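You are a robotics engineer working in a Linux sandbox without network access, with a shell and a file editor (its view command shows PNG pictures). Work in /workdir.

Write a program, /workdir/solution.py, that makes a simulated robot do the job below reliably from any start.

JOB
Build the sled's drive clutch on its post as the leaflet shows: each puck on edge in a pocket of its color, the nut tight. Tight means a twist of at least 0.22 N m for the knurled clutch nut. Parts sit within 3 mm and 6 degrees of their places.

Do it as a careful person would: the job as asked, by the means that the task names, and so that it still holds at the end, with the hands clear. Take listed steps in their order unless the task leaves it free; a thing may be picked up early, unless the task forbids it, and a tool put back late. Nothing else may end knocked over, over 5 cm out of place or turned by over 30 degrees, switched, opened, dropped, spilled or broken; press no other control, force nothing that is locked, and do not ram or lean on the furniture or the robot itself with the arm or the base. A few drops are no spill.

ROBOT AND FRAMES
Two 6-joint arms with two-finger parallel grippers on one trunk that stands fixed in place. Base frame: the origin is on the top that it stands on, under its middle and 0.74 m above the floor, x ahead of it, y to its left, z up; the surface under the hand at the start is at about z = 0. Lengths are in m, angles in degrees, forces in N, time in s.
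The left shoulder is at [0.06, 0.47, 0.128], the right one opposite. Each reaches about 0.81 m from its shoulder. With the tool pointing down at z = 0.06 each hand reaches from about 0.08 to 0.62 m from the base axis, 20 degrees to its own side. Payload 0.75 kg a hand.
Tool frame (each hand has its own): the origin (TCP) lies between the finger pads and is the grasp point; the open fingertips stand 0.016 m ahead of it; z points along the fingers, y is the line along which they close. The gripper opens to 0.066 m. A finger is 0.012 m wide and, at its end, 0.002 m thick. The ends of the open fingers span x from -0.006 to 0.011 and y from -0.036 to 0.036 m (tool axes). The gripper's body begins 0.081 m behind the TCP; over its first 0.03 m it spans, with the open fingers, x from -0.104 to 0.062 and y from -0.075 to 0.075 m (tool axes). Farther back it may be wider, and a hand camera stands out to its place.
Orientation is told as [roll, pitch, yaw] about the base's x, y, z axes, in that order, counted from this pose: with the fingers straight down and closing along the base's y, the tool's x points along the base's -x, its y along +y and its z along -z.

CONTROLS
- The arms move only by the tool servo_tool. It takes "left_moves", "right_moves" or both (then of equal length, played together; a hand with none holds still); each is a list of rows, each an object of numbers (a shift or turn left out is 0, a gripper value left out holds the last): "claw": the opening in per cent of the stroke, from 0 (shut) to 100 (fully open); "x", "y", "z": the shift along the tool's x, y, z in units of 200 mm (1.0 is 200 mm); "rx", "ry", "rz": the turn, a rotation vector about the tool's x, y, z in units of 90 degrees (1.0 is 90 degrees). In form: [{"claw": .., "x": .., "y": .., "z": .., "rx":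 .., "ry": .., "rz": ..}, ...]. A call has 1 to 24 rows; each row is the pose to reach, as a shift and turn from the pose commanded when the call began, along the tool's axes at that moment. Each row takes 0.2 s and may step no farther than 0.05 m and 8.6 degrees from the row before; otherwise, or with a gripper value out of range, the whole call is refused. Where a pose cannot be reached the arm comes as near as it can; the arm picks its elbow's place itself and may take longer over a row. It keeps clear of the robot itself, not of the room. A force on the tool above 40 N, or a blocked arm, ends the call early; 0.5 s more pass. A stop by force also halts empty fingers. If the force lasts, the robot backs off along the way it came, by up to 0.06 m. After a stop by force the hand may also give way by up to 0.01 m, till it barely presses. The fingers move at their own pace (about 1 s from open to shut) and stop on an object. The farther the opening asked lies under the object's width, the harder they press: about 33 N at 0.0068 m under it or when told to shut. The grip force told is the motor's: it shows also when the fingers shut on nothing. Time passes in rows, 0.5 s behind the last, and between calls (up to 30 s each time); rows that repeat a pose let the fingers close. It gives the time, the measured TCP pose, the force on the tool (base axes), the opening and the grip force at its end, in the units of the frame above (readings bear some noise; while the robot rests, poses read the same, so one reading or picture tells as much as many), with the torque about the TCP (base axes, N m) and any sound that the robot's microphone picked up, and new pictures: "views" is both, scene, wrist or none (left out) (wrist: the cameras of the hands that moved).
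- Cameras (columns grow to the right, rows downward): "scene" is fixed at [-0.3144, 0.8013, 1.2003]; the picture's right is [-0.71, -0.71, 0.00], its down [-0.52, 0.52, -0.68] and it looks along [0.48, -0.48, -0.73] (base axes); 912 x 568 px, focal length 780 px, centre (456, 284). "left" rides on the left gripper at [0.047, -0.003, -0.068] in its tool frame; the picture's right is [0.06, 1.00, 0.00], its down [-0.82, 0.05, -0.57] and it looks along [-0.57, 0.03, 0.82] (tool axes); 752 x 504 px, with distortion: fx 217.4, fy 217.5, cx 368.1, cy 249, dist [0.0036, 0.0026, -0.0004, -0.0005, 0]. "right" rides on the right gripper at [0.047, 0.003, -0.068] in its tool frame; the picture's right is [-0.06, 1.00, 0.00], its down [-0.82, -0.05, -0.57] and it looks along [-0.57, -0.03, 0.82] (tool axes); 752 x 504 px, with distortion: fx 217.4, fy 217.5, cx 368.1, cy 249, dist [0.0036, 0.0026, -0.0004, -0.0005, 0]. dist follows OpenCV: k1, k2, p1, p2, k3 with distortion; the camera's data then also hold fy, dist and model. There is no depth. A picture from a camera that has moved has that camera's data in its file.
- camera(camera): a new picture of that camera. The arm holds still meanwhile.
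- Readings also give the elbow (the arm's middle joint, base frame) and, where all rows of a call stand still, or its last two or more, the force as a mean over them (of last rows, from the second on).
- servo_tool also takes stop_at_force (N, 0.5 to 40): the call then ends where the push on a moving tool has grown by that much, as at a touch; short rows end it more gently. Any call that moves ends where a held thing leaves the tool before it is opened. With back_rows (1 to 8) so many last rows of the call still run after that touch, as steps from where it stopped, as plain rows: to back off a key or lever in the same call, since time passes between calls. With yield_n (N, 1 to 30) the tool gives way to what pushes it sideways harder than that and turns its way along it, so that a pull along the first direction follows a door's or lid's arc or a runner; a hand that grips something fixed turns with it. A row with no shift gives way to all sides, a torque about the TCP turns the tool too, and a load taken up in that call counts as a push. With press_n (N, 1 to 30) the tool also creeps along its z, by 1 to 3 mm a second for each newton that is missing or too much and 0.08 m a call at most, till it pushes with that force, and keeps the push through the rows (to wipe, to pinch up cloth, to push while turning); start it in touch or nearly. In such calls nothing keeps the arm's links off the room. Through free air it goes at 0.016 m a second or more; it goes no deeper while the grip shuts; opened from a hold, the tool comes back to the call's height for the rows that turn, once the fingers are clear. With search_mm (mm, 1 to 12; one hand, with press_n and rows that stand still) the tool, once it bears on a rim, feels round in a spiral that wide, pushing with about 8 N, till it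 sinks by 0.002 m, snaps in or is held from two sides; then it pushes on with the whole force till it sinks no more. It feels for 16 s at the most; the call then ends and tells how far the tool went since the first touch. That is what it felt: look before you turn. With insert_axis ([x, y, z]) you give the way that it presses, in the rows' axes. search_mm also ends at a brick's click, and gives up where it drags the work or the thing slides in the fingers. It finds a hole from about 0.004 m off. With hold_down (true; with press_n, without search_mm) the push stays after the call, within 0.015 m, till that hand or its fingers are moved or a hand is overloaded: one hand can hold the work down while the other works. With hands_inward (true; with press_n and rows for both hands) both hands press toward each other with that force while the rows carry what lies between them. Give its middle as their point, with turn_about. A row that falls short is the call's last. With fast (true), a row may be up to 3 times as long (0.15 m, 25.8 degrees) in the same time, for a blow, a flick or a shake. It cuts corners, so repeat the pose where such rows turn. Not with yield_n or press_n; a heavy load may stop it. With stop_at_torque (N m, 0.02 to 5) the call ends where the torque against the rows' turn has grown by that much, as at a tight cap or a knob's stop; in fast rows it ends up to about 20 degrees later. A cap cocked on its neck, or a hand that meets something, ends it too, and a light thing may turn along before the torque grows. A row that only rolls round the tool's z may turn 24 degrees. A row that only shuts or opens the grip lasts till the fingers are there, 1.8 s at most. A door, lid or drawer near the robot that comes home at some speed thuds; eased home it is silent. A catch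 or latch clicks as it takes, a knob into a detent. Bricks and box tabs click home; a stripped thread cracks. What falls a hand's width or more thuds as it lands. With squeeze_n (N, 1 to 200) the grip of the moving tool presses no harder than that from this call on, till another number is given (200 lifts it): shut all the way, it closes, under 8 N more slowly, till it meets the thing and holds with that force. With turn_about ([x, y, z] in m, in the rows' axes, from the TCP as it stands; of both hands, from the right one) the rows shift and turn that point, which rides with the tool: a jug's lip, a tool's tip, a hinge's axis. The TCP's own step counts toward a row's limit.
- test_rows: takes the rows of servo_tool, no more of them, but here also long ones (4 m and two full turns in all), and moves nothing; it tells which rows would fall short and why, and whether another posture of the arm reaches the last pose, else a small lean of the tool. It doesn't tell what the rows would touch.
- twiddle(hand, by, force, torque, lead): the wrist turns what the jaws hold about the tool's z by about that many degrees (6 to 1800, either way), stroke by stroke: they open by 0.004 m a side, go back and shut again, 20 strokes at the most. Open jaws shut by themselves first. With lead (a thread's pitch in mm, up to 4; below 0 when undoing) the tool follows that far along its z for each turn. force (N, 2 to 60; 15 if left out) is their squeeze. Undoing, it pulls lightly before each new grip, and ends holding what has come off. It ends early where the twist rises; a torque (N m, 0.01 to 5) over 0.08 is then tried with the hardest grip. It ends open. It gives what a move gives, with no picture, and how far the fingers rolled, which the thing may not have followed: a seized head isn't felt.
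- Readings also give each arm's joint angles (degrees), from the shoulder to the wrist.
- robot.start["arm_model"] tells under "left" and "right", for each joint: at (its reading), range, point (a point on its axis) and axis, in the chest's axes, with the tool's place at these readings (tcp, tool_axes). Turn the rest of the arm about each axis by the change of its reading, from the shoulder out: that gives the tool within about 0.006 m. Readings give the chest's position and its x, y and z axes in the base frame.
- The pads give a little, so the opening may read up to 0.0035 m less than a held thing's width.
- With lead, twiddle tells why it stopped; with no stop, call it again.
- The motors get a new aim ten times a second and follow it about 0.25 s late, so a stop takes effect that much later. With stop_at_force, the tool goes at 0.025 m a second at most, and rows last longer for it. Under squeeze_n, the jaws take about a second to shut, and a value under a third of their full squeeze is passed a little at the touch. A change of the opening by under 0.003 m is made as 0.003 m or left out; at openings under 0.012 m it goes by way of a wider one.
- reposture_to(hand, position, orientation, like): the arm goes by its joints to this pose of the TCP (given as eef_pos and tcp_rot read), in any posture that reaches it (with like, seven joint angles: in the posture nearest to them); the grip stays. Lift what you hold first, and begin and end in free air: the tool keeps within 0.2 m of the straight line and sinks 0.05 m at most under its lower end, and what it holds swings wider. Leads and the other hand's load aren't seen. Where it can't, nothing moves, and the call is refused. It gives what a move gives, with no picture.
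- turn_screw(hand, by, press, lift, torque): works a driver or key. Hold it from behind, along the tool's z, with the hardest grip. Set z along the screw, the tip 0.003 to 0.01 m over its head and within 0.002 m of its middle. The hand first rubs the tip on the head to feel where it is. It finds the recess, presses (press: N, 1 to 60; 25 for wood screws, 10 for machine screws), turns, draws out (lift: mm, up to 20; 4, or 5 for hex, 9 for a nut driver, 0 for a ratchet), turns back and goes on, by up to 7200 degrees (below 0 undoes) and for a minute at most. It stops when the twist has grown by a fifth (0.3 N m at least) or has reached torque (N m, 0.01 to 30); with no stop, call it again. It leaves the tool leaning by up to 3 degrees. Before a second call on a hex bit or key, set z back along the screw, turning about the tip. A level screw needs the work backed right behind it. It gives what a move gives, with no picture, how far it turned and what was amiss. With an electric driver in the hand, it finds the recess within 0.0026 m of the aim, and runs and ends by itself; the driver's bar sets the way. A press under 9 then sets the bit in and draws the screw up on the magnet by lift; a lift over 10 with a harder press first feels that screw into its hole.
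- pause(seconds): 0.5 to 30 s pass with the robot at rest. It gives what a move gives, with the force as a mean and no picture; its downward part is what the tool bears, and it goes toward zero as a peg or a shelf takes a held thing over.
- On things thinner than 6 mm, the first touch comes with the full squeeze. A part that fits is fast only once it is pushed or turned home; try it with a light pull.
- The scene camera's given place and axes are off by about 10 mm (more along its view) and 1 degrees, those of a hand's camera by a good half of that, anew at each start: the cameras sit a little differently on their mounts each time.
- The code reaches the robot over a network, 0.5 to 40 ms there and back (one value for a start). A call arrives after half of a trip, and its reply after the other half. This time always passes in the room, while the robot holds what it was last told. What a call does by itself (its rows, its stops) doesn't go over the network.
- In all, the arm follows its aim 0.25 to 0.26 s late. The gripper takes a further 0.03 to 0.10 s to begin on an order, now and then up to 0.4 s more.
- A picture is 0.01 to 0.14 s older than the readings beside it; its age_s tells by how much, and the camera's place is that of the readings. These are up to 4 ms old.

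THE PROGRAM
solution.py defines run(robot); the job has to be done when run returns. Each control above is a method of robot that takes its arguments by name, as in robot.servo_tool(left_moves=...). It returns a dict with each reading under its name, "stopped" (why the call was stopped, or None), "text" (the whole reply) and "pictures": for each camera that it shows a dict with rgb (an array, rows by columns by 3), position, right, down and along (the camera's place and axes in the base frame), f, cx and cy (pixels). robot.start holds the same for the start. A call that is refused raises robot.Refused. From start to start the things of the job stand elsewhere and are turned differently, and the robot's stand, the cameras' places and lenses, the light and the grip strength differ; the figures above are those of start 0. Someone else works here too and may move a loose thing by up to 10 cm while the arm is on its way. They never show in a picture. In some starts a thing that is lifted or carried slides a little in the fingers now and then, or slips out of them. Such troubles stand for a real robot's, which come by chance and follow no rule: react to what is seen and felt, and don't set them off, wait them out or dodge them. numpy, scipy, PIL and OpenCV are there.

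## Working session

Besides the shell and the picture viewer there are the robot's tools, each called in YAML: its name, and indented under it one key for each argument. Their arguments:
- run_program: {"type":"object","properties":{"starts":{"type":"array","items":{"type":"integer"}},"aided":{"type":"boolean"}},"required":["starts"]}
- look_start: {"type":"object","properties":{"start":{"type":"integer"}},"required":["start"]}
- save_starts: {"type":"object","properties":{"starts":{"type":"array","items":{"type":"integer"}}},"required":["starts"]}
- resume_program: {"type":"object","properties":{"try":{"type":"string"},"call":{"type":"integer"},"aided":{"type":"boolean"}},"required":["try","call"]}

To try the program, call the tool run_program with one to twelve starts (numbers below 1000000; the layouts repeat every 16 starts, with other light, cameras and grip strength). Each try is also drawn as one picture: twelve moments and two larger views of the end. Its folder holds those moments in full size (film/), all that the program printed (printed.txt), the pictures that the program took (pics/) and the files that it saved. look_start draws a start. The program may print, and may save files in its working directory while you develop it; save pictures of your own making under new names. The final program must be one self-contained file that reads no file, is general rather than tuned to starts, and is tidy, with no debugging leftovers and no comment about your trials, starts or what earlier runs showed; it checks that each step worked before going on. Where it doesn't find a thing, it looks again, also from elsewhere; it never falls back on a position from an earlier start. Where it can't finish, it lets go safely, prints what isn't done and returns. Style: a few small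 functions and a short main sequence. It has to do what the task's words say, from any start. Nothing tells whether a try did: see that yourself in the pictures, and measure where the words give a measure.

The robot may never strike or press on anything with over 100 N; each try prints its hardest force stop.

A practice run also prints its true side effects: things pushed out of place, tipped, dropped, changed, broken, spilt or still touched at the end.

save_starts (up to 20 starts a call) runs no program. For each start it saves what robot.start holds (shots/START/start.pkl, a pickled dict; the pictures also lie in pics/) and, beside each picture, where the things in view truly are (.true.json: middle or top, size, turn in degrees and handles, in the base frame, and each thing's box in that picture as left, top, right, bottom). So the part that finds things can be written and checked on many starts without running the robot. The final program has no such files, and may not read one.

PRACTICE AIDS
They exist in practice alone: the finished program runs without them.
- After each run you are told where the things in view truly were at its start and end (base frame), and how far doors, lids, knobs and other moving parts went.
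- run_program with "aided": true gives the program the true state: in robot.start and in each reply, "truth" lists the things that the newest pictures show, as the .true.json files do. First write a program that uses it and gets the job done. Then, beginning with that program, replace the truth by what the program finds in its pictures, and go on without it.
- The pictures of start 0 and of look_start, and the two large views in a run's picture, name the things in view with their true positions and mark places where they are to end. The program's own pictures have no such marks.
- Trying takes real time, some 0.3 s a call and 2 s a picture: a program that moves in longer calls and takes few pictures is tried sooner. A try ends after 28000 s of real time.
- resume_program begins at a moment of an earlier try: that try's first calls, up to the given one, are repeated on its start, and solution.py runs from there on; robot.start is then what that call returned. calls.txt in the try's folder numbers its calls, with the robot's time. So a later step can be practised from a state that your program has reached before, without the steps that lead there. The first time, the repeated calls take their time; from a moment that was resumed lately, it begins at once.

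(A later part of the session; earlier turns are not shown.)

```bash
cd /workdir && cat dev/src/40_bench.py dev/src/50_handle.py
```

```text
# ---------------------------------------------------------------- the bench

CARRY_HEIGHT = 0.2
STOCK = {POST: 1, BUSHING: 1, WHITE_WASHER: 1, SHEAVE: 1, SEAT: 2, SPRING: 1, RED_PUCK: 3, BLUE_PUCK: 3, COLLAR: 1,
         COVER: 1, STEEL_WASHER: 1, NUT: 1}
SURVEY = {"left": [(0.20, 0.50, 0), (0.40, 0.50, 15), (0.38, 0.20, 15), (0.28, 0.18, 0), (0.15, 0.18, 0)],  # x, y, lean
          "right": [(0.38, -0.36, 25), (0.38, -0.15, 15), (0.28, -0.13, 0), (0.15, -0.18, 0), (0.27, -0.36, 0)]}
ROBOT_PARTS = [(0, 0, 0.055, 0.05), (0, 0, 0.045, 1), (0.06, 0.47, 0.11, 0.03), (0.06, -0.47, 0.11, 0.03)]


def block(xs, ys, depths):
    """Points that fill a box in the hand's frame (mm); depths count back from the fingertips."""
    ticks = [np.linspace(low, high, 1 + int(np.ceil((high - low) / 16))) for low, high in (xs, ys, depths)]
    return np.stack(np.meshgrid(*ticks), -1).reshape(-1, 3) * (MM, MM, -MM)


GRIPPER = np.vstack([block((-28, 22), (-85, 85), (97, 127)), block((-107, -28), (-22, 22), (111, 151)),
                     block((22, 62), (-22, 22), (72, 130)), block((-28, 22), (-22, 22), (143, 216))])
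FINGER_BODY = np.vstack([block((-5 - 0.42 * depth, 5 + 0.27 * depth), (0, 2 + 0.5 * depth), (depth, depth))
                         for depth in range(0, 81, 16)])


def posts(cells, radius, top):
    return np.c_[cells[:, :2], np.tile((radius, top), (len(cells), 1))]


def clearance(points, obstacles, most=0.05):
    """How far these points keep from obstacles, which are upright cylinders: x, y, radius and top."""
    extent = most + obstacles[:, 2] + norm(np.ptp(points[:, :2], axis=0))
    near = obstacles[norm(obstacles[:, :2] - points[0, :2], axis=1) < extent]
    beside = np.hypot(points[:, :1] - near[:, 0], points[:, 1:2] - near[:, 1]) - near[:, 2]
    return np.maximum(beside, points[:, 2:] - near[:, 3]).min(initial=most)


def room_for(arm, hand, opening, obstacles):
    """The clearance of the gripper, the arm and the fingers in this pose; the fingers may pass closer."""
    fingers = np.vstack([finger_points(FINGER_BODY, opening, side) for side in (-1, 1)])
    return min(clearance(carry(hand, GRIPPER), obstacles), clearance(carry(hand, fingers), obstacles) + 0.012,
               clearance(arm.forearm(hand), obstacles + (0, 0, 0.03, 0.03)))


class Bench:
    """The two arms and what is known of the things around them."""

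    def __init__(self, robot):
        self.left, self.right = Arm(robot, "left"), Arm(robot, "right")
        self.busy = self.left                  # the arm that last set out
        self.things = []                       # the post and the parts that are still loose
        self.mounted = []                      # the parts on the post, placed in its frame
        self.lost_at = None                    # where a part may last have gone astray
        self.handled = None                    # the kind of part that was picked up last
        self.intact = None                     # the last view of the post with all in order
        self.missed = []                       # things that a close look didn't find
        self.fixtures = np.array(ROBOT_PARTS)
        self.wood = np.zeros((0, 4))
        self.rail = np.pi / 2                  # the direction of the rail under the thin rings
        self.front = 0.42                      # up to this x, no leaflet is in a raised hand's way

    @property
    def post(self):
        return next(thing for thing in self.things if thing.part is POST)

    @property
    def clutch(self):
        """The parts on the post, placed in the base frame."""
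        return [Thing(thing.part, self.post.place @ thing.place) for thing in self.mounted]

    @property
    def stack(self):
        """The post and all that is on it, as (part, pose) pairs."""
        return [(thing.part, thing.place) for thing in [self.post] + self.clutch]

    def lacks(self, part):
        return sum(thing.part is part for thing in self.things + self.mounted) < STOCK[part]

    def obstacles(self, without=None, finished=False):
        """All that is in a hand's way now, or will be when the clutch is finished."""
        axis = self.post.spot[:2]
        rows = [(*axis, POST.radius, 0.036), (*axis, 12.5 * MM, POST.height)]
        rows += [(*axis, 0.075, 0.12), (*axis, 0.026, 0.137)] * finished
        for thing in self.clutch + self.things:
            if thing.part is SHEAVE and thing is not without:
                bottom, top = thing.heights
                rows += [(*thing.spot[:2], 0.075, bottom + POCKET[1, 2]), (*thing.spot[:2], 0.019, top),
                         posts(thing.spot + circle(0.072, 0, TURNS), 5 * MM, top)]
            elif thing.part is not POST and thing is not without:
                rows.append((*thing.spot[:2], thing.part.radius, thing.heights[1]))
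        return np.vstack([self.fixtures] + rows)

    # ------------------------------------------------------------ getting about

    def travel(self, arm, goal, claw=None):
        """Up, back from the leaflets and the camera's pole, across, and down; the other arm makes way."""
        self.park(self.left if arm is self.right else self.right)
        self.busy = arm
        arm.move(*self.way(arm, goal), goal, claw=claw)

    def way(self, arm, goal):
        def lifted(hand, drawn_in=False):
            x, body = hand[0, 3], carry(hand, GRIPPER)[:, 0]
            shift = max(0, 0.19 - x, 0.08 - body.min()) - max(0, x - self.front, body.max() - self.front - 0.12)
            return arm.within_reach(pose((shift * drawn_in, 0, max(0.0, level - hand[2, 3]))) @ hand)
        start, level = arm.hand, CARRY_HEIGHT + 0.03 * arm.loaded
        if norm((inv(start) @ goal)[:3, 3]) < 0.05 and norm(turn_of(inv(start) @ goal)) < 5 * DEG:
            return []
        descent = [raised(goal, height) for height in np.arange(0.012, level - goal[2, 3], 0.012)[::-1]]
        return [lifted(start), lifted(start, True), lifted(goal, True), lifted(goal), *descent]

    def park(self, arm):
        rest = hand_pose((0.25, 0.9 * arm.shoulder[1], 0.28), 0)
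        if norm(rest[:3, 3] - arm.hand[:3, 3]) > 0.03:
            arm.move(*self.way(arm, rest), rest, claw=FULL_OPENING)

    # ------------------------------------------------------------ looking about

    def survey(self):
        """Looks over the table with both hands, corrects their readings, and maps what stands there."""
        shots = {self.left: [], self.right: []}
        for arm in (self.right, self.left):
            for x, y, lean in SURVEY[arm.side]:
                self.park(self.left if arm is self.right else self.right)
                arm.move(hand_pose((x, y, 0.22), 0, lean * DEG))
                shots[arm].append((arm.picture(), arm.joints))
        self.take_stock(shots)
        self.find_missing()
        self.find_rail()

    def find_rail(self):
        rings = np.array([thing.spot[:2] for thing in self.things if thing.part in THIN_RINGS])
        cells = self.wood[norm(self.wood[:, None, :2] - rings, axis=2).min(1) < 0.04, :2]
        points = np.vstack([rings, cells])
        self.rail = np.arctan2(*np.linalg.svd(points - points.mean(0))[2][0, ::-1])

    def take_stock(self, shots):
        for arm, taken in shots.items():
            arm.find_mount([picture for picture, _ in taken])
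            self.level(arm, taken, 24 * MM)
        self.map_fixtures(shots)
        found = self.level(self.left, shots[self.left], 9 * MM)
        known = {thing.part: thing.spot for thing in self.vote(found)}
        self.things = self.vote(found + self.level(self.right, shots[self.right], 9 * MM, known))
        self.map_fixtures(shots)

    def level(self, arm, shots, rise, known=()):
        """Calibrates an arm by what its pictures show, and gives all that they show."""
        arm.sightings, found = [], []
        for shot in shots:
            view = arm.view_of(*shot)
            for thing in filter(self.is_on_table, find_parts(view, RINGS + PUCKS * (rise < 0.01), rise)):
                found.append((view, thing))
                if thing.match > 0.5 and thing.part in RINGS:
                    arm.note(view, thing, RAIL_TOP * (thing.part in THIN_RINGS), STOCK[thing.part] == 1 and thing.part)
        arm.calibrate(known)
        return [Thing(thing.part, arm.hand_at(view.joints) @ inv(view.hand) @ thing.place, thing.match)
                for view, thing in found]

    def is_on_table(self, thing):
        """Not so are a leaflet's drawings and the idler's hub."""
        return clearance(thing.spot[None] + UP * 0.02, self.fixtures) > 0.015

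    def miss(self, thing, how):
        self.things.remove(thing)
        self.missed.append(thing)
        raise Mishap(f"the {thing.part.name} {how}")

    def add_missing(self, things):
        for thing in sorted(things, key=lambda thing: -thing.match):
            misses = sum(other.part is thing.part and thing.overlaps(other) for other in self.missed)
            taken = any(thing.overlaps(other) for other in self.things if other.part is not POST)
            if thing.match > 0.42 and self.lacks(thing.part) and misses < 3 and not taken:
                self.things.append(thing)
                LOG("found", thing)

    def look_at(self, spot):
        """Looks down on a spot from the nearer hand and adds what was missing."""
        arm = self.left if spot[1] > 0 else self.right
        lean = np.clip(1.3 * (spot[0] - 0.2), 0, 28 * DEG)
        hand = arm.within_reach(hand_pose(spot + (-0.25 * np.tan(lean), 0, CARRY_HEIGHT), 0, lean))
        if arm.reaches(hand, -DEG) and room_for(arm, hand, FULL_OPENING, self.fixtures) > 0.02:
            self.travel(arm, hand, FULL_OPENING)
            view = arm.look()
            for thing in self.things + self.clutch:
                view.mask(thing.rims)
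            self.add_missing(filter(self.is_on_table, find_parts(view, filter(self.lacks, STOCK), 9 * MM)))
            for part in filter(self.lacks, STOCK if self.lost_at is not None else ()):
                known = self.obstacles() if part in THIN_RINGS else np.vstack([self.obstacles(), self.wood])
                self.add_missing(find_fallen(view, part, known))

    def look_on_post(self):
        """Looks from all sides whether the part handled last hangs on the post or lies on top of the clutch."""
        def is_new(thing):     # the clutch's own rims fit many a ring, but they showed before, too
            now, before = (measure(view, part, thing.place, 3 * MM, 3 * MM, self.stack) for view in (views[0], self.intact))
            LOG("new", views[0], thing, now, before)
            return now.match > before.match + 0.12
        arm, part, foot, views = self.left, self.handled, self.post.spot, []
        mounted = [thing.part for thing in self.mounted]
        floors = (0.12,) if COVER in mounted else (0.079, 0.091, 0.108) if SHEAVE in mounted else (0.028,)
        around = foot + circle(0.047, np.array(floors)[:, None], TURNS[::4]).reshape(-1, 3)
        along = foot + UP * np.arange(floors[0], POST.height, 0.008)[:, None]
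        sides = [hand_pose(foot + UP * CARRY_HEIGHT, arm.bearing(foot) + turn * DEG) for turn in (120, -120, 0)]
        for hand in [self.intact.hand] + sides:
            if self.lacks(part):
                self.travel(arm, hand, FULL_OPENING)
                views.append(arm.look())
                found = [identify(views[-1], part, *where, self.stack) for where in ((along, 8 * MM), (around, 0.022))]
                LOG("caught", views[-1], found[0]); LOG("caught", views[-1], found[1])
                self.add_missing([thing for thing in found if merit(views[-1], thing, self.stack) > 0.4 and is_new(thing)])

    def find_missing(self):
        """Looks where a part went astray, or at the table's far side, then ever farther off till none is missing."""
        near = np.array([self.front + 0.1, -0.2, 0]) if self.lost_at is None else self.lost_at
        spots = [np.array([x, y, 0]) for x in (0.13, 0.3, 0.47, 0.64) for y in (-0.5, -0.3, -0.1, 0.1, 0.3, 0.55)]
        spots += [near, np.array([0.04, 0.17, 0]), np.array([0.04, -0.17, 0])]
        looks = [(norm(spot - near), partial(self.look_at, spot)) for spot in spots]
        if self.handled:
            looks.append((norm(self.post.spot - near), self.look_on_post))
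        for _, look in sorted(looks, key=lambda pair: pair[0]):
            if any(map(self.lacks, STOCK)):
                look()
        for part in filter(self.lacks, STOCK):
            raise Trouble(f"the {part.name} can't be found")

    def map_fixtures(self, shots):
        feet, teal, wood = map_table([arm.view_of(*shot) for arm, taken in shots.items() for shot in taken])
        leaflets = [posts(feet + (back, 0, 0), 8 * MM, min(0.3, 3 * back)) for back in np.arange(0.008, 0.21, 0.016)]
        self.fixtures = np.vstack([ROBOT_PARTS, posts(teal, 0.012, 0.045), *leaflets])
        for thing in self.things:
            wood = wood[(norm(wood - thing.spot, axis=1) > thing.part.radius + 0.025) | (thing.part.colour != WARM)]
        self.wood = posts(wood, 8 * MM, RAIL_TOP)
        self.front = feet[:, 0].min(initial=0.6) - 0.03

    @staticmethod
    def vote(found):
        """Merges sightings into things; each spot goes to the part that most pictures vouch for."""
        merged, kept = [], []
        for thing in found:
            same = [other for other in found if other.part is thing.part and other.overlaps(thing)]
            if thing.match == max(other.match for other in same):
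                merged.append(Thing(thing.part, thing.place, sum(other.match - 0.25 for other in same)))
        for thing in without_rivals(merged):
            if sum(other.part is thing.part for other in kept) < STOCK[thing.part]:
                kept.append(thing)
        return kept


# ---------------------------------------------------------------- picking up and putting down

HOVER = 0.03          # of the fingertips over a part, for the last look
ENOUGH_ROOM = 8 * MM
ANY_LEAN = (0, 10, 20, 30)
STEEP_LEANS = np.arange(-45, 71) * DEG     # for setting right what lies askew


def jaws_for(thing):
    return min(FULL_OPENING, thing.width + 0.02)


def corner(hand):
    """How far the lower corners of the fingertips lie under their middle."""
    return abs(hand[2, 0]) * 5 * MM


def on_rail(thing):
    return thing.part in THIN_RINGS and not thing.askew and thing.middle[2] > 0.6 * RAIL_TOP


def grip_pose(thing, yaw, lean):
    """A thing that lies askew is taken across its waist; a thin ring on the table with the fingertips on the table."""
    bottom, top = thing.heights
    hand = hand_pose(thing.spot + UP * (top - thing.part.depth), yaw, lean)
    if thing.askew:
        hand = hand_pose(carry(thing.place, UP * thing.part.waist), yaw, lean) @ pose(UP * 6 * MM)
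        return raised(hand, max(0.0, bottom + corner(hand) + MM - hand[2, 3]))
    if thing.part in THIN_RINGS:
        return raised(hand, corner(hand) / 2 if on_rail(thing) else bottom + corner(hand) - hand[2, 3])
    return hand


def over(thing, hand, height):
    """The hand's pose, raised till the fingertips are this high over the thing."""
    return raised(hand, max(thing.part.depth, thing.heights[1] - hand[2, 3]) + height)


def grip_yaw(thing, wanted):
    """The nearest yaw that suits: any for what lies flat, a puck on edge by its faces, all else across its axis."""
    x, y = thing.place[:2, 2]
    if np.hypot(x, y) < np.sin(8 * DEG):
        return wanted
    yaw = np.arctan2(y, x) + np.pi / 2 * (not thing.askew)
    return yaw + np.pi * np.round((wanted - yaw) / np.pi)


def righting(held):
    """The hand's lean at which a held part is tipped the least, and how awkward it is to set it down so."""
    x, _, z = held.place[:3, 2]
    cost = 60 * held.part.tilt(-x * np.sin(STEEP_LEANS) - z * np.cos(STEEP_LEANS)) + 20 * STEEP_LEANS ** 2
    return STEEP_LEANS[np.argmin(cost)], cost.min()


def failures(arm, hand):
    """How often a grip here has failed before; twice counts one that was turned the same way."""
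    return sum(1 + (angle_between(tried[:3, 0], hand[:3, 0]) < 25 * DEG)
               for tried in arm.failed if norm((tried - hand)[:3, 3]) < 0.03)


def best_grip(bench, arm, thing, leans, finished=False):
    """The room at the best grip of a thing (below 0 if there is none), and the hand's yaw and lean for it."""
    options, bearing = [(-1.0, -1.0, -1.0, 0.0, 0.0)], arm.bearing(thing.spot)
    obstacles = bench.obstacles(thing, finished)
    if clearance(thing.spot[None], bench.wood) > 0:
        obstacles = np.vstack([obstacles, bench.wood])
    for yaw in {grip_yaw(thing, bearing + turn * DEG) for turn in range(-150, 151, 10)}:
        if on_rail(thing) and thing.part.radius * abs(np.cos(yaw - bench.rail)) < 18 * MM:
            continue        # the fingertips would meet the rail's ridges
        for lean in np.array(range(-40, 41, 10) if thing.askew else leans) * DEG:
            hand = grip_pose(thing, yaw, lean)
            if arm.reaches(hand, 8 * DEG) and arm.reaches(over(thing, hand, HOVER)):
                room = min(0.02, room_for(arm, hand, jaws_for(thing), obstacles)) - 7 * MM * failures(arm, hand)
                strain = 12 * abs(lean) + 2 * abs(yaw - bearing) + 30 * max(0, 40 * DEG - arm.joints_for(hand)[2])
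                strain += thing.askew and righting(Thing(thing.part, inv(hand) @ thing.place))[1]
                options.append((min(room, ENOUGH_ROOM), room - strain * MM, room, yaw, lean))
    return max(options)[2:]


def look_closely(bench, arm, thing):
    """Measures anew where a thing is and how it lies."""
    view, part = arm.look(), thing.part
    seen = measure(view, part, thing.place, 0.02, 0.012, bench.stack)
    if seen.match < 0.6 or seen.askew:
        other = identify(view, part, [thing.spot, thing.spot + UP * thing.heights[0]], 0.02, bench.stack)
        seen = other if merit(view, other, bench.stack) > merit(view, seen, bench.stack) + 0.05 else seen
    LOG("seen", view, seen)
    as_expected = seen.match > 0.45 and not seen.askew and norm(seen.middle - thing.middle) < 0.012
    if not (as_expected or merit(view, seen, bench.stack) > 0.45 or is_plausible(view, seen)):
        bench.miss(thing, "isn't where it was")
    thing.place = seen.place
    if part.reversible and seen.place[2, 2] < 0:
        thing.place = seen.place @ pose(UP * 2 * part.middle) @ about(0, np.pi)


def pick_up(bench, arm, thing, leans):
    """Takes a thing after a close look at it, unless that look calls for another plan; tells whether it did."""
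    room, yaw, lean = best_grip(bench, arm, thing, leans)
    if room < 0:
        bench.miss(thing, "has no room around it")
    arm.failed.append(grip_pose(thing, yaw, lean))
    bench.travel(arm, over(thing, arm.failed[-1], HOVER), jaws_for(thing))
    expected = copy(thing)
    look_closely(bench, arm, thing)
    if norm(thing.spot - expected.spot) > 0.015 or thing.askew != expected.askew or abs(grip_yaw(thing, yaw) - yaw) > 0.2:
        arm.failed.pop()
        return False
    grip = grip_pose(thing, grip_yaw(thing, yaw), lean)
    arm.move(over(thing, grip, 0), step=8 * MM)
    arm.settle(over(thing, grip, 0), 1.2 * MM)
    if thing.part in THIN_RINGS and not thing.askew and not on_rail(thing):
        arm.touch_down(grip, 4 * MM)
    else:
        arm.move(grip, step=4 * MM, touching=True)
    if not closes_on(arm, thing):
        bench.miss(thing, "isn't between the fingers")
    arm.held, arm.grip, bench.handled = Thing(thing.part, inv(arm.hand) @ thing.place), arm.opening, thing.part
    arm.held.place[1, 3] -= arm.held.middle[1]
    LOG("gripped", arm, arm.held)
    bench.things.remove(thing)
    arm.failed.pop()
    arm.move(raised(grip, HOVER), step=8 * MM)
    return True


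def closes_on(arm, thing):
    arm.set_jaws(0)
    return abs(arm.opening - thing.width + 1.2 * MM) < 3.5 * MM


def check_hold(arm, view, most_swing=90, covers=()):
    """Measures anew how the part sits in the fingers: it may have slid, or swung about the line between them."""
    held, part, fits = arm.held, arm.held.part, []
    view, frame = view.showing(part), view.hand @ pose(held.middle)
    shifts = grid((8 * MM, 0.7 * MM), (0, 1), (15 * MM, MM)) @ view.hand[:3, :3].T
    for swing in sorted(range(-most_swing, most_swing + 1, 15), key=abs):
        guess = frame @ about(1, swing * DEG) @ inv(frame) @ view.hand @ held.place
        place, match = fit(view, part.outline, guess, frame, [4 * MM, 0.7 * MM, 4 * MM, DEG, 5 * DEG, DEG],
                           best_shift(view, part.outline, guess, shifts, covers, toll=25)[0], covers)
        fits.append(Thing(part, place, match))
        fits[-1].match -= (swing != 0) * (0.06 + 0.1 * is_side_on(view, fits[-1]))
        if fits[0].match > 0.5 or abs(held.place[1, 2]) > 0.5:
            break
    seen = max(fits, key=lambda thing: thing.match)
    LOG("held", view, held, seen.place, seen.match)
    if seen.match < 0.28 or not arm.holds:
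        raise Mishap(f"the {part.name} doesn't show in the fingers")
    held.place = inv(view.hand) @ seen.place


def let_go(arm, margin, height):
    """Opens the fingers by a margin and lifts them to a height."""
    if arm.loaded:
        arm.bias = np.zeros(6)
    arm.follow([arm.joints], touching=True)
    arm.set_jaws(arm.opening + margin)
    arm.held = None
    arm.move(arm.within_reach(raised(arm.hand, max(0.0, height - arm.hand[2, 3]))), step=8 * MM)


def set_down_pose(held, spot, yaw, lean):
    """The hand's pose at which the held part, or else the hand, first meets the table at this spot."""
    hand = hand_pose(spot, yaw, lean)
    bottom = Thing(held.part, hand @ held.place).heights[0]
    return raised(hand, -min(bottom, -corner(hand), carry(hand, GRIPPER)[:, 2].min() - 5 * MM))


def free_spot(bench, arm):
    """A hand pose that sets the held part right on clear table, where the left hand can take it at any later time."""
    held, obstacles = arm.held, np.vstack([bench.obstacles(finished=True), bench.wood])
    leans = (0, 20 * DEG) if abs(held.place[1, 2]) > 0.5 else righting(held)[:1]
    spots = grid((0.18, 0.015), (0.42, 0.015), (0, 1)) + (0.27, 0.26, 0)
    effort = np.max([abs(norm(spots - each.shoulder * (1, 1, 0), axis=1) - 0.37) for each in (arm, bench.left)], 0)
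    for spot in spots[np.argsort(effort + 0.1 * norm(spots - bench.post.spot, axis=1) * (arm is bench.left))]:
        if clearance(spot[None] - UP, obstacles, 1) < held.part.radius + 0.03:
            continue
        for turn, lean in product(sorted(range(-150, 151, 30), key=abs), leans):
            hand = set_down_pose(held, spot, arm.bearing(spot) + turn * DEG, lean)
            thing = Thing(held.part, hand @ held.place)
            if (arm.reaches(hand, 15 * DEG) and arm.reaches(raised(hand, 0.1))
                    and room_for(arm, hand, arm.opening + 0.02, obstacles) > 2 * ENOUGH_ROOM
                    and best_grip(bench, bench.left, thing, leans_for(held.part)[:3], True)[0] > 2 * ENOUGH_ROOM):
                return hand
    raise Trouble(f"no free spot for the {held.part.name}")


def set_aside(bench, arm):
    hand = free_spot(bench, arm)
    bench.travel(arm, raised(hand, 0.025))
    arm.touch_down(hand, 7 * MM)
    LOG("aside", arm, arm.held, hand)
    thing = Thing(arm.held.part, arm.hand @ arm.held.place)
    thing.place = raised(thing.place, -thing.heights[0])
    let_go(arm, 0.014, thing.heights[1] + HOVER)
    bench.things.append(thing)


def bring_near(bench, thing):
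    """Sets a thing right within the left hand's reach, with whichever hand has room and needs to lean the least."""
    def ease(arm):
        room, _, lean = best_grip(bench, arm, thing, ANY_LEAN)
        return min(room, 0.012), -abs(lean)
    arm = max((bench.left, bench.right), key=ease)
    if pick_up(bench, arm, thing, ANY_LEAN):
        set_aside(bench, arm)


def leans_for(part):
    return (0,) if part in (NUT, SHEAVE) + THIN_RINGS else ANY_LEAN if part in PUCKS else (0, 10, 20)


def fetch(bench, part):
    """Gets a part of this kind into the left hand, the way it goes into the clutch."""
    bench.find_missing()
    for _ in range(9):
        thing = max((thing for thing in bench.things if thing.part is part), key=lambda thing: thing.spot[1])
        if thing.askew or best_grip(bench, bench.left, thing, leans_for(part))[0] < ENOUGH_ROOM:
            bring_near(bench, thing)
        elif pick_up(bench, bench.left, thing, leans_for(part)):
            return
    raise Mishap(f"the {part.name} can't be brought into the left hand")


def clear_around_post(bench):
    """Moves away the parts that the growing clutch would wall in."""
    bench.find_missing()
    for thing in 3 * [thing for thing in bench.things if thing.part not in (POST, BUSHING, WHITE_WASHER, SHEAVE)]:
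        if thing in bench.things and all(best_grip(bench, arm, thing, ANY_LEAN, True)[0] < ENOUGH_ROOM
                                         for arm in (bench.left, bench.right)):
            bring_near(bench, thing)
```

```bash
cd /workdir && cat dev/src/30_arm.py dev/src/60_build.py
```

```text
# ---------------------------------------------------------------- the arms

UPPER_ARM, FOREARM, WRIST_TO_TCP = 0.3059, 0.3000, 0.1997
TIPS = pose((3 * MM, 0, 16 * MM))            # the fingertips in the tool frame
DOWN = np.diag([-1.0, 1.0, -1.0, 1.0])       # the tool pointing down
LOWEST = np.array([-170, -85, 14, -165, 25, -168]) * DEG
HIGHEST = np.array([170, 79, 160, 165, 123, 168]) * DEG
LOADED_STRIDES = np.array([8, 1.2, 3, 8, 8, 8]) * DEG     # per row; the shoulder lifts a heavy part only slowly
FULL_OPENING = 0.066


def hand_pose(position, yaw, lean=0.0):
    """Fingers down, turned by the yaw; with lean they point away from the camera's side."""
    return pose(position) @ about(2, yaw) @ about(1, -lean) @ DOWN


class Arm:
    """One arm. Joints: bearing, upper arm from upright, elbow, forearm roll, wrist pitch, wrist roll."""

    def __init__(self, robot, side):
        self.robot, self.side = robot, side
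        self.shoulder = np.array([0.06, 0.47 if side == "left" else -0.47, 0.128])
        self.error = np.zeros(8)       # six joint offsets and two sags, which the readings lack
        self.sightings = []            # what calibrate() goes by
        self.read(robot.start)
        picture = robot.start["pictures"][side]
        camera = pose(picture["position"])
        camera[:3, :3] = Rotation.from_matrix(np.c_[picture["right"], picture["down"], picture["along"]]).as_matrix()
        self.mount = inv(self.forward(self.joints) @ TIPS) @ camera
        self.bias = np.zeros(6)        # what the commands need beyond friction, as with a load
        self.held = None               # the thing in the fingers, placed in the hand's frame
        self.grip = 0.0                # the opening at which the fingers took it
        self.failed = []               # the poses of grips that came to nothing
        self.reset()

    def read(self, reply):
        tool = pose(reply[self.side + "_eef_pos"])
        tool[:3, :3] = Rotation.from_euler("xyz", reply[self.side + "_tcp_rot"], degrees=True).as_matrix()
        self.joints = self.inverse(tool @ DOWN)
        self.opening = reply[self.side + "_opening"]
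        self.reply = reply

    def forward(self, q):
        elbow = pose(self.shoulder) @ about(2, q[0]) @ about(1, q[1]) @ pose(UP * UPPER_ARM)
        wrist = elbow @ about(1, q[2]) @ pose(UP * FOREARM)
        return wrist @ about(2, q[3]) @ about(1, q[4]) @ about(2, q[5]) @ pose(UP * WRIST_TO_TCP)

    def forearm(self, hand):
        """Points along the middle of the arm, from the wrist back to the middle of the upper arm."""
        q = self.inverse(hand @ inv(TIPS))
        upper = carry(about(2, q[0]) @ about(1, q[1]), UP * UPPER_ARM)
        wrist = carry(hand @ inv(TIPS), -UP * WRIST_TO_TCP)
        return np.vstack([np.linspace(wrist, self.shoulder + upper, 16), self.shoulder + np.linspace(upper, upper / 2, 8)])

    def inverse(self, tool):
        """The joints for a tool pose; beyond reach, the elbow comes out straight."""
        x, y, z = carry(tool, -UP * WRIST_TO_TCP) - self.shoulder
        elbow = np.arccos(np.clip((x * x + y * y + z * z - UPPER_ARM ** 2 - FOREARM ** 2)
                                  / (2 * UPPER_ARM * FOREARM), -1, 1))
        bearing = np.arctan2(y, x)
        upper = np.arctan2(np.hypot(x, y), z) - np.arctan2(FOREARM * np.sin(elbow), UPPER_ARM + FOREARM * np.cos(elbow))
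        wrist = (about(1, -upper - elbow) @ about(2, -bearing) @ tool)[:3, :3]
        return np.array([bearing, upper, elbow, np.arctan2(wrist[1, 2], wrist[0, 2]),
                         np.arccos(np.clip(wrist[2, 2], -1, 1)), np.arctan2(wrist[2, 1], -wrist[2, 0])])

    @staticmethod
    def levers(q):
        """How hard the arm's weight turns the shoulder and the elbow."""
        return 1.5 * np.sin(q[1]) + np.sin(q[1] + q[2]), np.sin(q[1] + q[2])

    def friction(self, q):
        """The middle and half the width of the band in which a command doesn't move each joint."""
        half = np.array([0.2, 0.25 + 0.42 * abs(self.levers(q)[0]), 0.38, 0.1, 0.2, 0.17]) * DEG
        return half * (0, -1, -1, 0, 0, 0), half

    def bend(self, q, error):
        return error[:6] + np.r_[0, error[6:] * self.levers(q), 0, 0, 0]

    def hand_at(self, q, error=None):
        return self.forward(q + self.bend(q, self.error if error is None else error)) @ TIPS

    @property
    def hand(self):
        return self.hand_at(self.joints)

    @property
    def loaded(self):
        return self.held is not None and self.held.part.wide

    @property
    def holds(self):
        return self.held is not None and abs(self.opening - self.grip) < 3 * MM

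    def joints_for(self, hand):
        true = self.inverse(hand @ inv(TIPS))
        return true - self.bend(true - self.bend(true, self.error), self.error)

    def reaches(self, hand, margin=0.0):
        q = self.joints_for(hand)
        return bool(np.all(q > LOWEST + margin * np.array([0, 0, 1, 0, 0, 0])) and np.all(q < HIGHEST)
                    and self.inverse(hand @ inv(TIPS))[2] > 0)

    def within_reach(self, hand):
        """The pose, drawn toward the shoulder if the arm would have to stretch for it."""
        x, y, z = carry(hand @ inv(TIPS), -UP * WRIST_TO_TCP) - self.shoulder
        elbow = LOWEST[2] + self.error[2] + self.error[7]
        limit = np.sqrt(UPPER_ARM ** 2 + FOREARM ** 2 + 2 * UPPER_ARM * FOREARM * np.cos(elbow) - z * z)
        return pose(np.array([x, y, 0]) * min(0, limit / np.hypot(x, y) - 1)) @ hand

    def bearing(self, point):
        return np.arctan2(point[1] - self.shoulder[1], point[0] - self.shoulder[0])

    def reset(self):
        """Gives the motors a known aim again, since rows count from the last one."""
        self.command = self.joints + self.friction(self.joints)[0] + self.bias
        tool = self.forward(self.command)
        turn = Rotation.from_matrix((tool @ DOWN)[:3, :3]).as_euler("xyz", degrees=True)
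        self.read(self.robot.reposture_to(hand=self.side, position=tool[:3, 3].tolist(), orientation=turn.tolist(),
                                          like=self.reply[self.side + "_joint angles"]))

    def send(self, commands, claw=None):
        """Plays joint commands as rows; a step that is long for the tool, or for a joint, takes several."""
        path, strides = [self.command], LOADED_STRIDES if self.loaded else 8 * DEG
        for q in commands:
            step = inv(self.forward(path[-1])) @ self.forward(q)
            size = max(norm(step[:3, 3]) / 0.04, norm(turn_of(step)) / (8 * DEG), np.max(abs(q - path[-1]) / strides))
            path.extend(np.linspace(path[-1], q, 2 + int(size))[1:])
        for first in range(1, len(path), 24):
            origin, rows = inv(self.forward(self.command)), []
            for self.command in path[first:first + 24]:
                step = origin @ self.forward(self.command)
                values = np.r_[step[:3, 3] / 0.2, turn_of(step) / (90 * DEG)]
                rows.append(dict(zip(("x", "y", "z", "rx", "ry", "rz"), values.tolist())))
                if claw is not None:
                    rows[-1]["claw"] = float(np.clip(100 * claw / FULL_OPENING, 0, 100))
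            self.read(self.robot.servo_tool(**{self.side + "_moves": rows}))
            if self.reply["stopped"]:
                raise Mishap(f"the {self.side} arm was {self.reply['stopped'].split(';')[0]}")
            if "out of reach" in self.reply["text"]:
                raise Mishap(f"the {self.side} arm fell short")

    def follow(self, path, claw=None, touching=False):
        """Takes the joints along a path, leading each by its friction, and learns from what they miss."""
        commands, last, way = [], self.joints, np.zeros(6)
        for q in path:
            moving = abs(q - last) > 0.05 * DEG
            way, last = np.where(moving, np.sign(q - last), way), np.where(moving, q, last)
            middle, half = self.friction(q)
            commands.append(q + middle + way * half + self.bias)
        self.send(commands + [commands[-1]] * 2 + [q + middle + self.bias], claw)
        if not touching:
            miss = abs(way) * (q - self.joints)
            self.bias = self.bias + 0.8 * miss - 0.55 * np.clip(miss, -0.3 * DEG, 0.3 * DEG)    # less from mere scatter

    def line(self, start, goal, step):
        """Joints along the straight way between two poses; the hand turns the way its wrist can."""
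        q_start, q_goal = self.joints_for(start), self.joints_for(goal)
        yaw = (q_goal - q_start) @ (1, 0, 0, 0, 0, -1)
        rest = turn_of(inv(start) @ about(2, -yaw) @ goal)
        count = int(max(norm(goal[:3, 3] - start[:3, 3]) / step, (abs(yaw) + norm(rest)) / (6 * DEG))) + 1
        for share in np.arange(1, count + 1) / count:
            hand = about(2, share * yaw) @ start @ pose(turn=share * rest)
            hand[:3, 3] = start[:3, 3] + share * (goal[:3, 3] - start[:3, 3])
            yield np.clip(self.joints_for(self.within_reach(hand)), LOWEST - DEG, HIGHEST)

    def move(self, *goals, step=0.022, claw=None, touching=False):
        starts = (self.hand,) + goals
        self.follow([q for a, b in zip(starts, goals) for q in self.line(a, b, step)], claw, touching)

    def touch_down(self, goal, doubt):
        """Steps down till a surface within the doubt of the goal holds the hand back, then stops pressing on it."""
        for height in np.arange(doubt, -doubt - 5 * MM, -2.5 * MM):
            before = self.hand[2, 3]
            self.move(raised(goal, height), step=5 * MM, touching=height < doubt)
            if self.hand[2, 3] > max(before - 1.5 * MM, goal[2, 3] + height + 4 * MM):
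                break
        self.follow([self.joints], touching=True)

    def settle(self, goal, tolerance):
        """Brings what the hand holds close to its goal. A joint scatters when it moves, so few are moved."""
        point = self.held.place[:, 3] if self.held else np.eye(4)[3]
        nudges = np.eye(6)[[0, 1, 4]] * 1e-4
        for slack in np.linspace(tolerance, 3 * tolerance, 25):
            effects = np.array([(self.hand_at(self.joints + nudge) - self.hand) @ point for nudge in nudges])[:, :3]
            shares = ((goal - self.hand) @ point)[:3] @ inv(effects)
            needed = abs(shares) * norm(effects, axis=1) > slack * np.array([1, 5, 1])
            if not needed.any():
                return
            self.follow([self.joints + shares * needed @ nudges])

    def dip_to(self, goal):
        """Goes down to the goal's height by the shoulder alone, which near the shoulder's own height is straight."""
        drop = self.hand[2, 3] - goal[2, 3]
        turn = np.eye(6)[1] * drop / norm((goal[:3, 3] - self.shoulder)[:2])
        self.follow([self.joints + turn * share for share in np.linspace(0, 1, 8)[1:]], touching=True)

    def roll_by(self, angle):
        self.send([self.command + np.eye(6)[5] * angle * share for share in (0.25, 0.5, 0.75, 1, 1, 1)])

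    def set_jaws(self, opening):
        self.send([self.command] * 6, opening)

    def picture(self):
        return self.robot.camera(camera=self.side)["pictures"][self.side]

    def view_of(self, picture, joints):
        hand = self.hand_at(joints)
        view = View(picture, hand @ self.mount, hand, self.opening, self.grey)
        view.mask_fingers()
        view.joints = joints
        return view

    def look(self):
        return self.view_of(self.picture(), self.joints)

    def find_mount(self, pictures):
        """Finds how the camera sits on the hand: in the mean of several pictures only the fingers are sharp."""
        mean = dict(pictures[0], rgb=np.mean([picture["rgb"] for picture in pictures], 0))
        view, outline = View(mean, self.mount, np.eye(4), self.opening), finger_outline(self.opening)
        shifts = grid((12 * MM, 0.8 * MM), (12 * MM, 0.8 * MM), (24 * MM, 2 * MM)) @ self.mount[:3, :3].T
        shift = best_shift(view, outline, np.eye(4), shifts)[0]
        hand, match = fit(view, outline, np.eye(4), np.eye(4), [0.01] * 3 + [0.3 * DEG] * 3, shift)
        if match < 0.4:
            raise Mishap(f"the {self.side} camera doesn't show the fingers")
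        self.mount = inv(hand) @ self.mount
        self.grey = np.median([picture["rgb"][:200] for picture in pictures], (0, 1, 2))   # mostly the table

    def note(self, view, thing, height, landmark=None):
        """Keeps a sighting of a thing that is known to stand level at this height, for calibrate()."""
        part = thing.part
        middle = thing.place @ pose(UP * part.face[2])
        spread = 0.5 * MM + 0.3 * norm(middle[:3, 3] - view.eye) ** 2 / view.focal[0] / part.radius
        self.sightings.append((view.joints, inv(view.hand) @ middle, height + part.face[2], spread,
                               part.wide, landmark))

    def calibrate(self, known=()):
        """Finds the joint errors by which sighted things stand level, at their heights, and stay in one place."""
        def misfit(error):
            rows, landmarks = [error / (np.array([1, 1.5, 1.5, 1.5, 1.5, 1.5, 0.7, 0.7]) * DEG)], {}
            for joints, seen, height, spread, wide, landmark in self.sightings:
                place = self.hand_at(joints, error) @ seen
                rows.append(np.r_[(place[2, 3] - height) / spread, wide * place[:2, 2] / (spread * 8)])
                if landmark:
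                    landmarks.setdefault(landmark, []).append((*place[:2, 3], 1 / spread))
            for landmark, places in landmarks.items():
                places = np.array(places)
                middle = known[landmark][:2] if landmark in known else np.average(places[:, :2], 0, places[:, 2] ** 2)
                rows.append(((places[:, :2] - middle) * places[:, 2:]).ravel())
            return np.concatenate(rows)
        self.error = least_squares(misfit, self.error, loss="soft_l1", x_scale=DEG, max_nfev=25).x


# ---------------------------------------------------------------- building

class Step:
    """A part's way into the clutch: its place there, the rim that it must pass and how low the fingertips may go."""

    def __init__(self, part, seat, rim, lowest=0, pocket=None):
        self.part, self.seat, self.rim, self.lowest = part, seat * MM, rim * MM, lowest * MM
        self.place = pose(UP * self.seat)
        if part in PUCKS:
            self.place = about(2, 60 * DEG * pocket) @ pose((PUCK_ORBIT, 0, self.seat)) @ about(0, np.pi / 2)


STEPS = [Step(BUSHING, 36, 132, 63), Step(WHITE_WASHER, 58, 132, 121), Step(SHEAVE, 62, 132),
         Step(SEAT, 80, 113, 102), Step(SPRING, 84, 113, 96), Step(SEAT, 108, 113),
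         *[Step(PUCKS[pocket % 2], 94, 105, 93.5, pocket) for pocket in range(6)],
         Step(COLLAR, 112.5, 132), Step(COVER, 116, 132), Step(STEEL_WASHER, 132, 153, 133), Step(NUT, 149, 153)]
SHEAVE_SEAT, NUT_SEAT, PITCH = STEPS[2].seat, 136 * MM, 2 * MM
OVER_POST = 0.172
WRIST_END = 160 * DEG
TIGHT, TIGHT_ENOUGH = 0.36, 0.28      # N m as read at the wrist, whose own friction takes up to 0.05 of it


def find_pockets(bench, view, covers):
    """Turns the post's frame so that the sheave's red pockets lie on its x axis and at 120 and 240 degrees."""
    degrees = np.arange(360)
    ring = carry(bench.post.place, circle(0.0635, SHEAVE_SEAT + POCKET[1, 2], degrees * DEG))
    kind = view.colours(ring)[0]
    seen = (kind >= 0) & ~hidden(view, ring, covers)
    pattern = 1.0 * ((degrees + 11) % 120 < 23) - ((degrees + 71) % 120 < 23)
    turns = np.arange(-60, 60)
    misfit = [np.sum(abs(np.roll(pattern, turn) - (kind == RED) + (kind == BLUE))[seen]) for turn in turns]
    bench.post.place = bench.post.place @ about(2, np.median(turns[misfit < np.min(misfit) + 3]) * DEG)


def sight_stack(bench, view, height, doubt):
    """Measures where the post's axis is at this height, and how the sheave's pockets are turned."""
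    parts, held = [thing.part for thing in bench.mounted], bench.left.held
    pieces = [(POST.outline, np.eye(4))]
    pieces += [(thing.part.outline, thing.place) for thing in bench.mounted if thing.part not in (SEAT, SPRING) + PUCKS]
    if SHEAVE in parts:
        pieces += [(lambda eye: box_outline(POCKET, eye), pose(UP * SHEAVE_SEAT, UP * 60 * DEG * k)) for k in range(6)]
    covers = bench.stack + ([(held.part, view.hand @ held.place)] if held else [])
    if SHEAVE in parts and COVER not in parts and doubt > 2 * MM:
        find_pockets(bench, view, covers)
    guess, outline = bench.post.place, joined(pieces)
    step = max(0.7 * MM, doubt / 12)
    shift = best_shift(view, outline, guess, grid((doubt, step), (doubt, step), (doubt / 2, 3 * step)), covers)[0]
    place, match = fit(view, outline, guess, raised(guess, height), [doubt] * 3 + [doubt * 2] * 2 + [3 * DEG], shift, covers)
    LOG("stack", view, place, match, height)
    if match < 0.3:
        raise Mishap("the post doesn't show clearly")
    bench.post.place = pose(carry(place, UP * height) - UP * height) @ about(2, np.arctan2(place[1, 0], place[0, 0]))
    return Thing(POST, place)


def study_post(bench):
    """Looks at the post from all sides, to correct the left arm's readings where they matter most."""
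    arm = bench.left
    for turn, lean, back in ((0, 20, 0.01), (-130, 0, 0.02), (-60, 15, 0.01), (60, 15, 0.01), (130, 0, 0.02), (0, 0, 0)):
        yaw = arm.bearing(bench.post.spot) + turn * DEG
        hand = hand_pose(bench.post.spot + circle(-back, OVER_POST, yaw), yaw, lean * DEG)
        if arm.reaches(hand):
            bench.travel(arm, hand, FULL_OPENING)
            view = bench.intact = arm.look()
            arm.note(view, sight_stack(bench, view, 0.12, 0.02), 0, POST)
            arm.calibrate()
            bench.post.place = pose(carry(arm.hand @ inv(view.hand), bench.post.place[:3, 3] + UP * 0.12) - UP * 0.12)


def yaw_for(bench, step):
    """The hand's yaw for a step: with a puck it faces the post, or away from it where the wrist can't."""
    spot = carry(bench.post.place, step.place[:3, 3])
    if step.part not in PUCKS:
        return bench.left.bearing(spot)
    inward = np.arctan2(*(bench.post.spot - spot)[1::-1])
    return inward + np.pi * (np.cos(inward - bench.left.bearing(spot)) < np.cos(WRIST_END - 5 * DEG))


def holding_at(bench, step, yaw, height, beyond=0.0):
    """The hand's pose that holds the part over its place at this height, or a little beyond it."""
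    held = bench.left.held
    position = carry(bench.post.place, step.place[:3, 3] + UP * (height - step.seat)) + circle(beyond, 0, yaw)
    if held.part in PUCKS:
        return hand_pose(position, yaw) @ pose(-held.place[:3, 3])
    heading = -held.place[0, :3]
    return pose(position) @ about(2, yaw - np.arctan2(heading[1], heading[0])) @ inv(held.place)


def bring_to_rim(bench, step, at):
    """Lines the held part up over the rim, by a look from above and another from close by."""
    arm, is_ring = bench.left, step.part not in PUCKS
    for height, beyond, doubt in ((OVER_POST, 0.03 * (is_ring and not step.part.wide), 6 * MM), (step.rim + 6 * MM, 0, 1.5 * MM)):
        if height == OVER_POST:
            bench.travel(arm, at(height + 8 * MM, beyond))
        arm.move(at(OVER_POST, beyond), at(height, beyond), step=6 * MM)
        view = arm.look()
        if is_ring or height == OVER_POST:
            check_hold(arm, view)
        if is_ring and not -10 * DEG < righting(arm.held)[0] < 28 * DEG:
            raise Mishap(f"the {step.part.name} has swung in the fingers")
        if not step.part.wide:
            sight_stack(bench, view, step.rim, doubt)
        LOG("sighted", bench, view, arm.held, step)
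    arc = (step.rim - arm.shoulder[2]) / norm((bench.post.spot - arm.shoulder)[:2])     # of the dip that follows
    arm.settle(at(step.rim + 5 * MM, -8 * MM * arc * is_ring), 0.5 * MM)
    LOG("settled", bench, arm, arm.held, step)


def lowest_height(bench, step, at, overshoot):
    """To which the held part is lowered: to just under its seat, unless the fingertips would meet something first."""
    return max(step.seat - overshoot, step.lowest - at(0)[2, 3] + bench.post.place[2, 3])


def thread(bench, step, at):
    """Lowers the held ring over the rim and down the post. A thin one would bind in the fingers, so it slides down."""
    arm = bench.left
    bring_to_rim(bench, step, at)
    before, lowest = arm.held.place, lowest_height(bench, step, at, 3 * MM)
    entered = at(max(lowest, step.rim - (20 if step.part.wide else 11) * MM))
    arm.dip_to(entered)
    view = arm.look()
    LOG("through", bench, view, arm.held, step)
    check_hold(arm, view, 15, bench.stack[:1])
    most_swing = (30 if step.part is STEEL_WASHER else 9) * DEG      # that washer is led to its seat, which levels it
    if angle_between(arm.held.place[:3, 2], before[:3, 2]) > most_swing or arm.hand[2, 3] > entered[2, 3] + 8 * MM:
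        raise Mishap(f"the {step.part.name} has caught on the post")
    arm.held.place = before
    if lowest < step.rim - 14 * MM:
        arm.move(at(lowest), step=4 * MM, touching=True)
    LOG("low", bench, arm, arm.held, step)
    if arm.hand[2, 3] > at(max(lowest, step.seat) + 8 * MM)[2, 3]:
        raise Mishap(f"the {step.part.name} doesn't go down")
    let_go(arm, 0.013, OVER_POST + 0.01)


def sink_puck(bench, step, at):
    """Lowers the held puck into its pocket and lets go of it; if it meets the pocket's wall, it is lined up again."""
    arm = bench.left
    for _ in range(4):
        bring_to_rim(bench, step, at)
        lowest = lowest_height(bench, step, at, MM)
        arm.dip_to(at(lowest))
        LOG("low", bench, arm, arm.held, step)
        if arm.hand[2, 3] < at(max(lowest + 2 * MM, step.seat + 5 * MM))[2, 3]:
            return let_go(arm, 9 * MM, OVER_POST)
        arm.move(at(OVER_POST), step=8 * MM)
    raise Mishap(f"the {step.part.name} doesn't go into its pocket")


def shows_last_part(bench, view):
    """Whether a view shows the part that was mounted last in its place."""
    with suppress(Mishap):
        sight_stack(bench, view, 0.12, 5 * MM)
    *covers, (part, seat) = bench.stack
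    spread = [2 * MM, 2 * MM, (0.5 if part in PUCKS else 2) * MM] + [3 * DEG] * 3
    seen = Thing(part, *fit(view, part.outline, seat, pose(seat[:3, 3]), spread, covers=covers))
    LOG("seated", view, seen, seat, seen.place, seen.match)
    doubtful = part is COLLAR or colour_share(view, seen, covers) < 0.4     # the rims under the collar are like its own
    shows = seen.match > (0.56 if doubtful else 0.42)
    if part is WHITE_WASHER:        # it is faint against the post's disc or lost in its glare, but hides the bushing
        glare = np.mean(sample(view.image, view.project(carry(seat, circle(0.026, 0, TURNS)))) > 235)
        shows = seen.match > 0.25 * (1 - glare) and colour_share(view, Thing(*covers[-1]), covers[:1]) < 0.15
    return shows and norm((seen.place - seat)[:3, 3]) < 3.5 * MM and angle_between(seen.place[:3, 2], seat[:3, 2]) < 9 * DEG


def is_seated(bench, step, sunk=0.0):
    """Looks from a few sides whether a part lies in its place, and if so counts it as mounted."""
    arm, rank = bench.left, STEPS.index(step)
    bench.mounted[rank:] = [Thing(step.part, raised(step.place, -sunk))]
    turns, back = ((90, -90, 65, -65), 0.04) if step.part in PUCKS else ((0, 40, -40), 0)   # a puck shows by its face
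    for yaw in yaw_for(bench, step) + np.array(turns) * DEG:
        hand = arm.within_reach(hand_pose(bench.clutch[-1].spot + circle(-back, OVER_POST, yaw), yaw))
        if arm.reaches(hand, -DEG):
            bench.travel(arm, hand, FULL_OPENING)
            view = arm.look()
            if shows_last_part(bench, view):
                bench.intact = view
                return True
    del bench.mounted[rank:]
    return False


def mount(bench, step):
    """Puts a part in its place. One that went astray over the post may be there already."""
    del bench.mounted[STEPS.index(step):]
    astray = bench.handled is step.part and bench.lacks(step.part)
    if astray and norm(bench.lost_at - bench.post.spot) < 0.1 and is_seated(bench, step):
        return
    fetch(bench, step.part)
    (sink_puck if step.part in PUCKS else thread)(bench, step, partial(holding_at, bench, step, yaw_for(bench, step)))
    if not is_seated(bench, step):
        raise Mishap(f"the {step.part.name} isn't in its place")


def grip_nut(bench, nut):
    """Winds the open hand back over the nut and takes it anew, with the wrist's axis on the post's."""
    arm, height = bench.left, nut.place[2, 3] + 5 * MM
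    yaw = arm.bearing(bench.post.spot) + WRIST_END
    hand = hand_pose(bench.post.place[:3, 3] + UP * height, yaw) @ pose((TIPS[0, 3], 0, 0))
    arm.move(raised(arm.hand, OVER_POST + 5 * MM - arm.hand[2, 3]), raised(hand, OVER_POST + 5 * MM - height), claw=0.058)
    arm.move(hand, step=5 * MM)
    arm.settle(hand, 0.8 * MM)
    if not closes_on(arm, nut):
        raise Mishap("the nut isn't between the fingers")


def turn_nut(arm, nut, snug):
    """One stroke, till the nut is tight, the fingers slip or the wrist is at its end; gives the twists read."""
    start, twists = (arm.hand @ inv(TIPS))[:2, 3], [0.0]
    while (arm.command[5] < WRIST_END - 5 * DEG and np.mean(twists[-2:]) < TIGHT
           and sum(twist > 0.22 for twist in twists) < 12 and norm((arm.hand @ inv(TIPS))[:2, 3] - start) < 8 * MM):
        stride = min((5 if snug or max(twists[-4:]) > 0.13 else 30) * DEG, WRIST_END - arm.command[5])
        arm.roll_by(stride)
        twists.append(arm.reply["left_wrist_torque"][2])
        nut.place = pose(UP * max(NUT_SEAT, nut.place[2, 3] - PITCH * stride / (2 * np.pi)))
    LOG("stroke", arm, twists, start)
    return twists


def tighten(bench, step):
    """Screws the nut down. A weak grip slips before the twist is ample; then several strokes must show enough."""
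    arm, nut, highest = bench.left, bench.mounted[-1], [0.0]
    for _ in range(18):
        grip_nut(bench, nut)
        twists = turn_nut(arm, nut, highest[-1] > 0.2)
        highest.append(np.mean(sorted(twists)[-2:]))
        let_go(arm, 0.02, OVER_POST)
        if np.mean(twists[-2:]) >= TIGHT or sum(twist > TIGHT_ENOUGH for twist in highest) == 4:
            if is_seated(bench, step, step.seat - NUT_SEAT):
                return
            raise Trouble("the nut is tight before it is down")
    raise Trouble("the nut doesn't get tight")


# ---------------------------------------------------------------- the job

def free_hands(bench):
    """After a mishap: lifts the busy hand and sets down what it still holds."""
    arm = bench.busy
    bench.lost_at = arm.hand[:3, 3] * (1, 1, 0)
    bench.left.reset()
    bench.right.reset()
    if not arm.holds:
        arm.held = None
        arm.set_jaws(arm.opening + 0.013)
    arm.move(arm.within_reach(raised(arm.hand, max(0.0, CARRY_HEIGHT - arm.hand[2, 3]))), step=8 * MM)
    if arm.held:
        with suppress(Mishap):
            check_hold(arm, arm.look())
        set_aside(bench, arm)


def persist(bench, action, *details):
    """Does one step of the job; after a mishap it frees the hands and begins that step again."""
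    for attempt in range(20):
        try:
            if attempt:
                free_hands(bench)
            return action(bench, *details)
        except (Mishap, bench.left.robot.Refused) as mishap:
            print(f"Mishap: {mishap}")
            LOG("MISHAP", mishap)
    raise Trouble("a step went wrong again and again")


def withdraw(bench):
    bench.park(bench.left)
    bench.park(bench.right)


def run(robot):
    bench = Bench(robot)
    try:
        for action in (Bench.survey, study_post, clear_around_post):
            persist(bench, action)
        build(bench)
        print("The clutch is built and its nut is tight.")
    except Trouble as trouble:
        undone = [step.part.name for step in STEPS[len(bench.mounted):]] + ["tightening the nut"]
        print(f"Stopped, because {trouble}. Not done: {', '.join(undone)}.")
        with suppress(Trouble):
            persist(bench, free_hands)
    with suppress(Trouble):
        persist(bench, withdraw)


def build(bench):
    for step in STEPS[len(bench.mounted):]:
        LOG("checkpoint", bench, len(bench.mounted))
        persist(bench, mount, step)
    LOG("checkpoint", bench, len(bench.mounted))
    persist(bench, tighten, STEPS[-1])
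```

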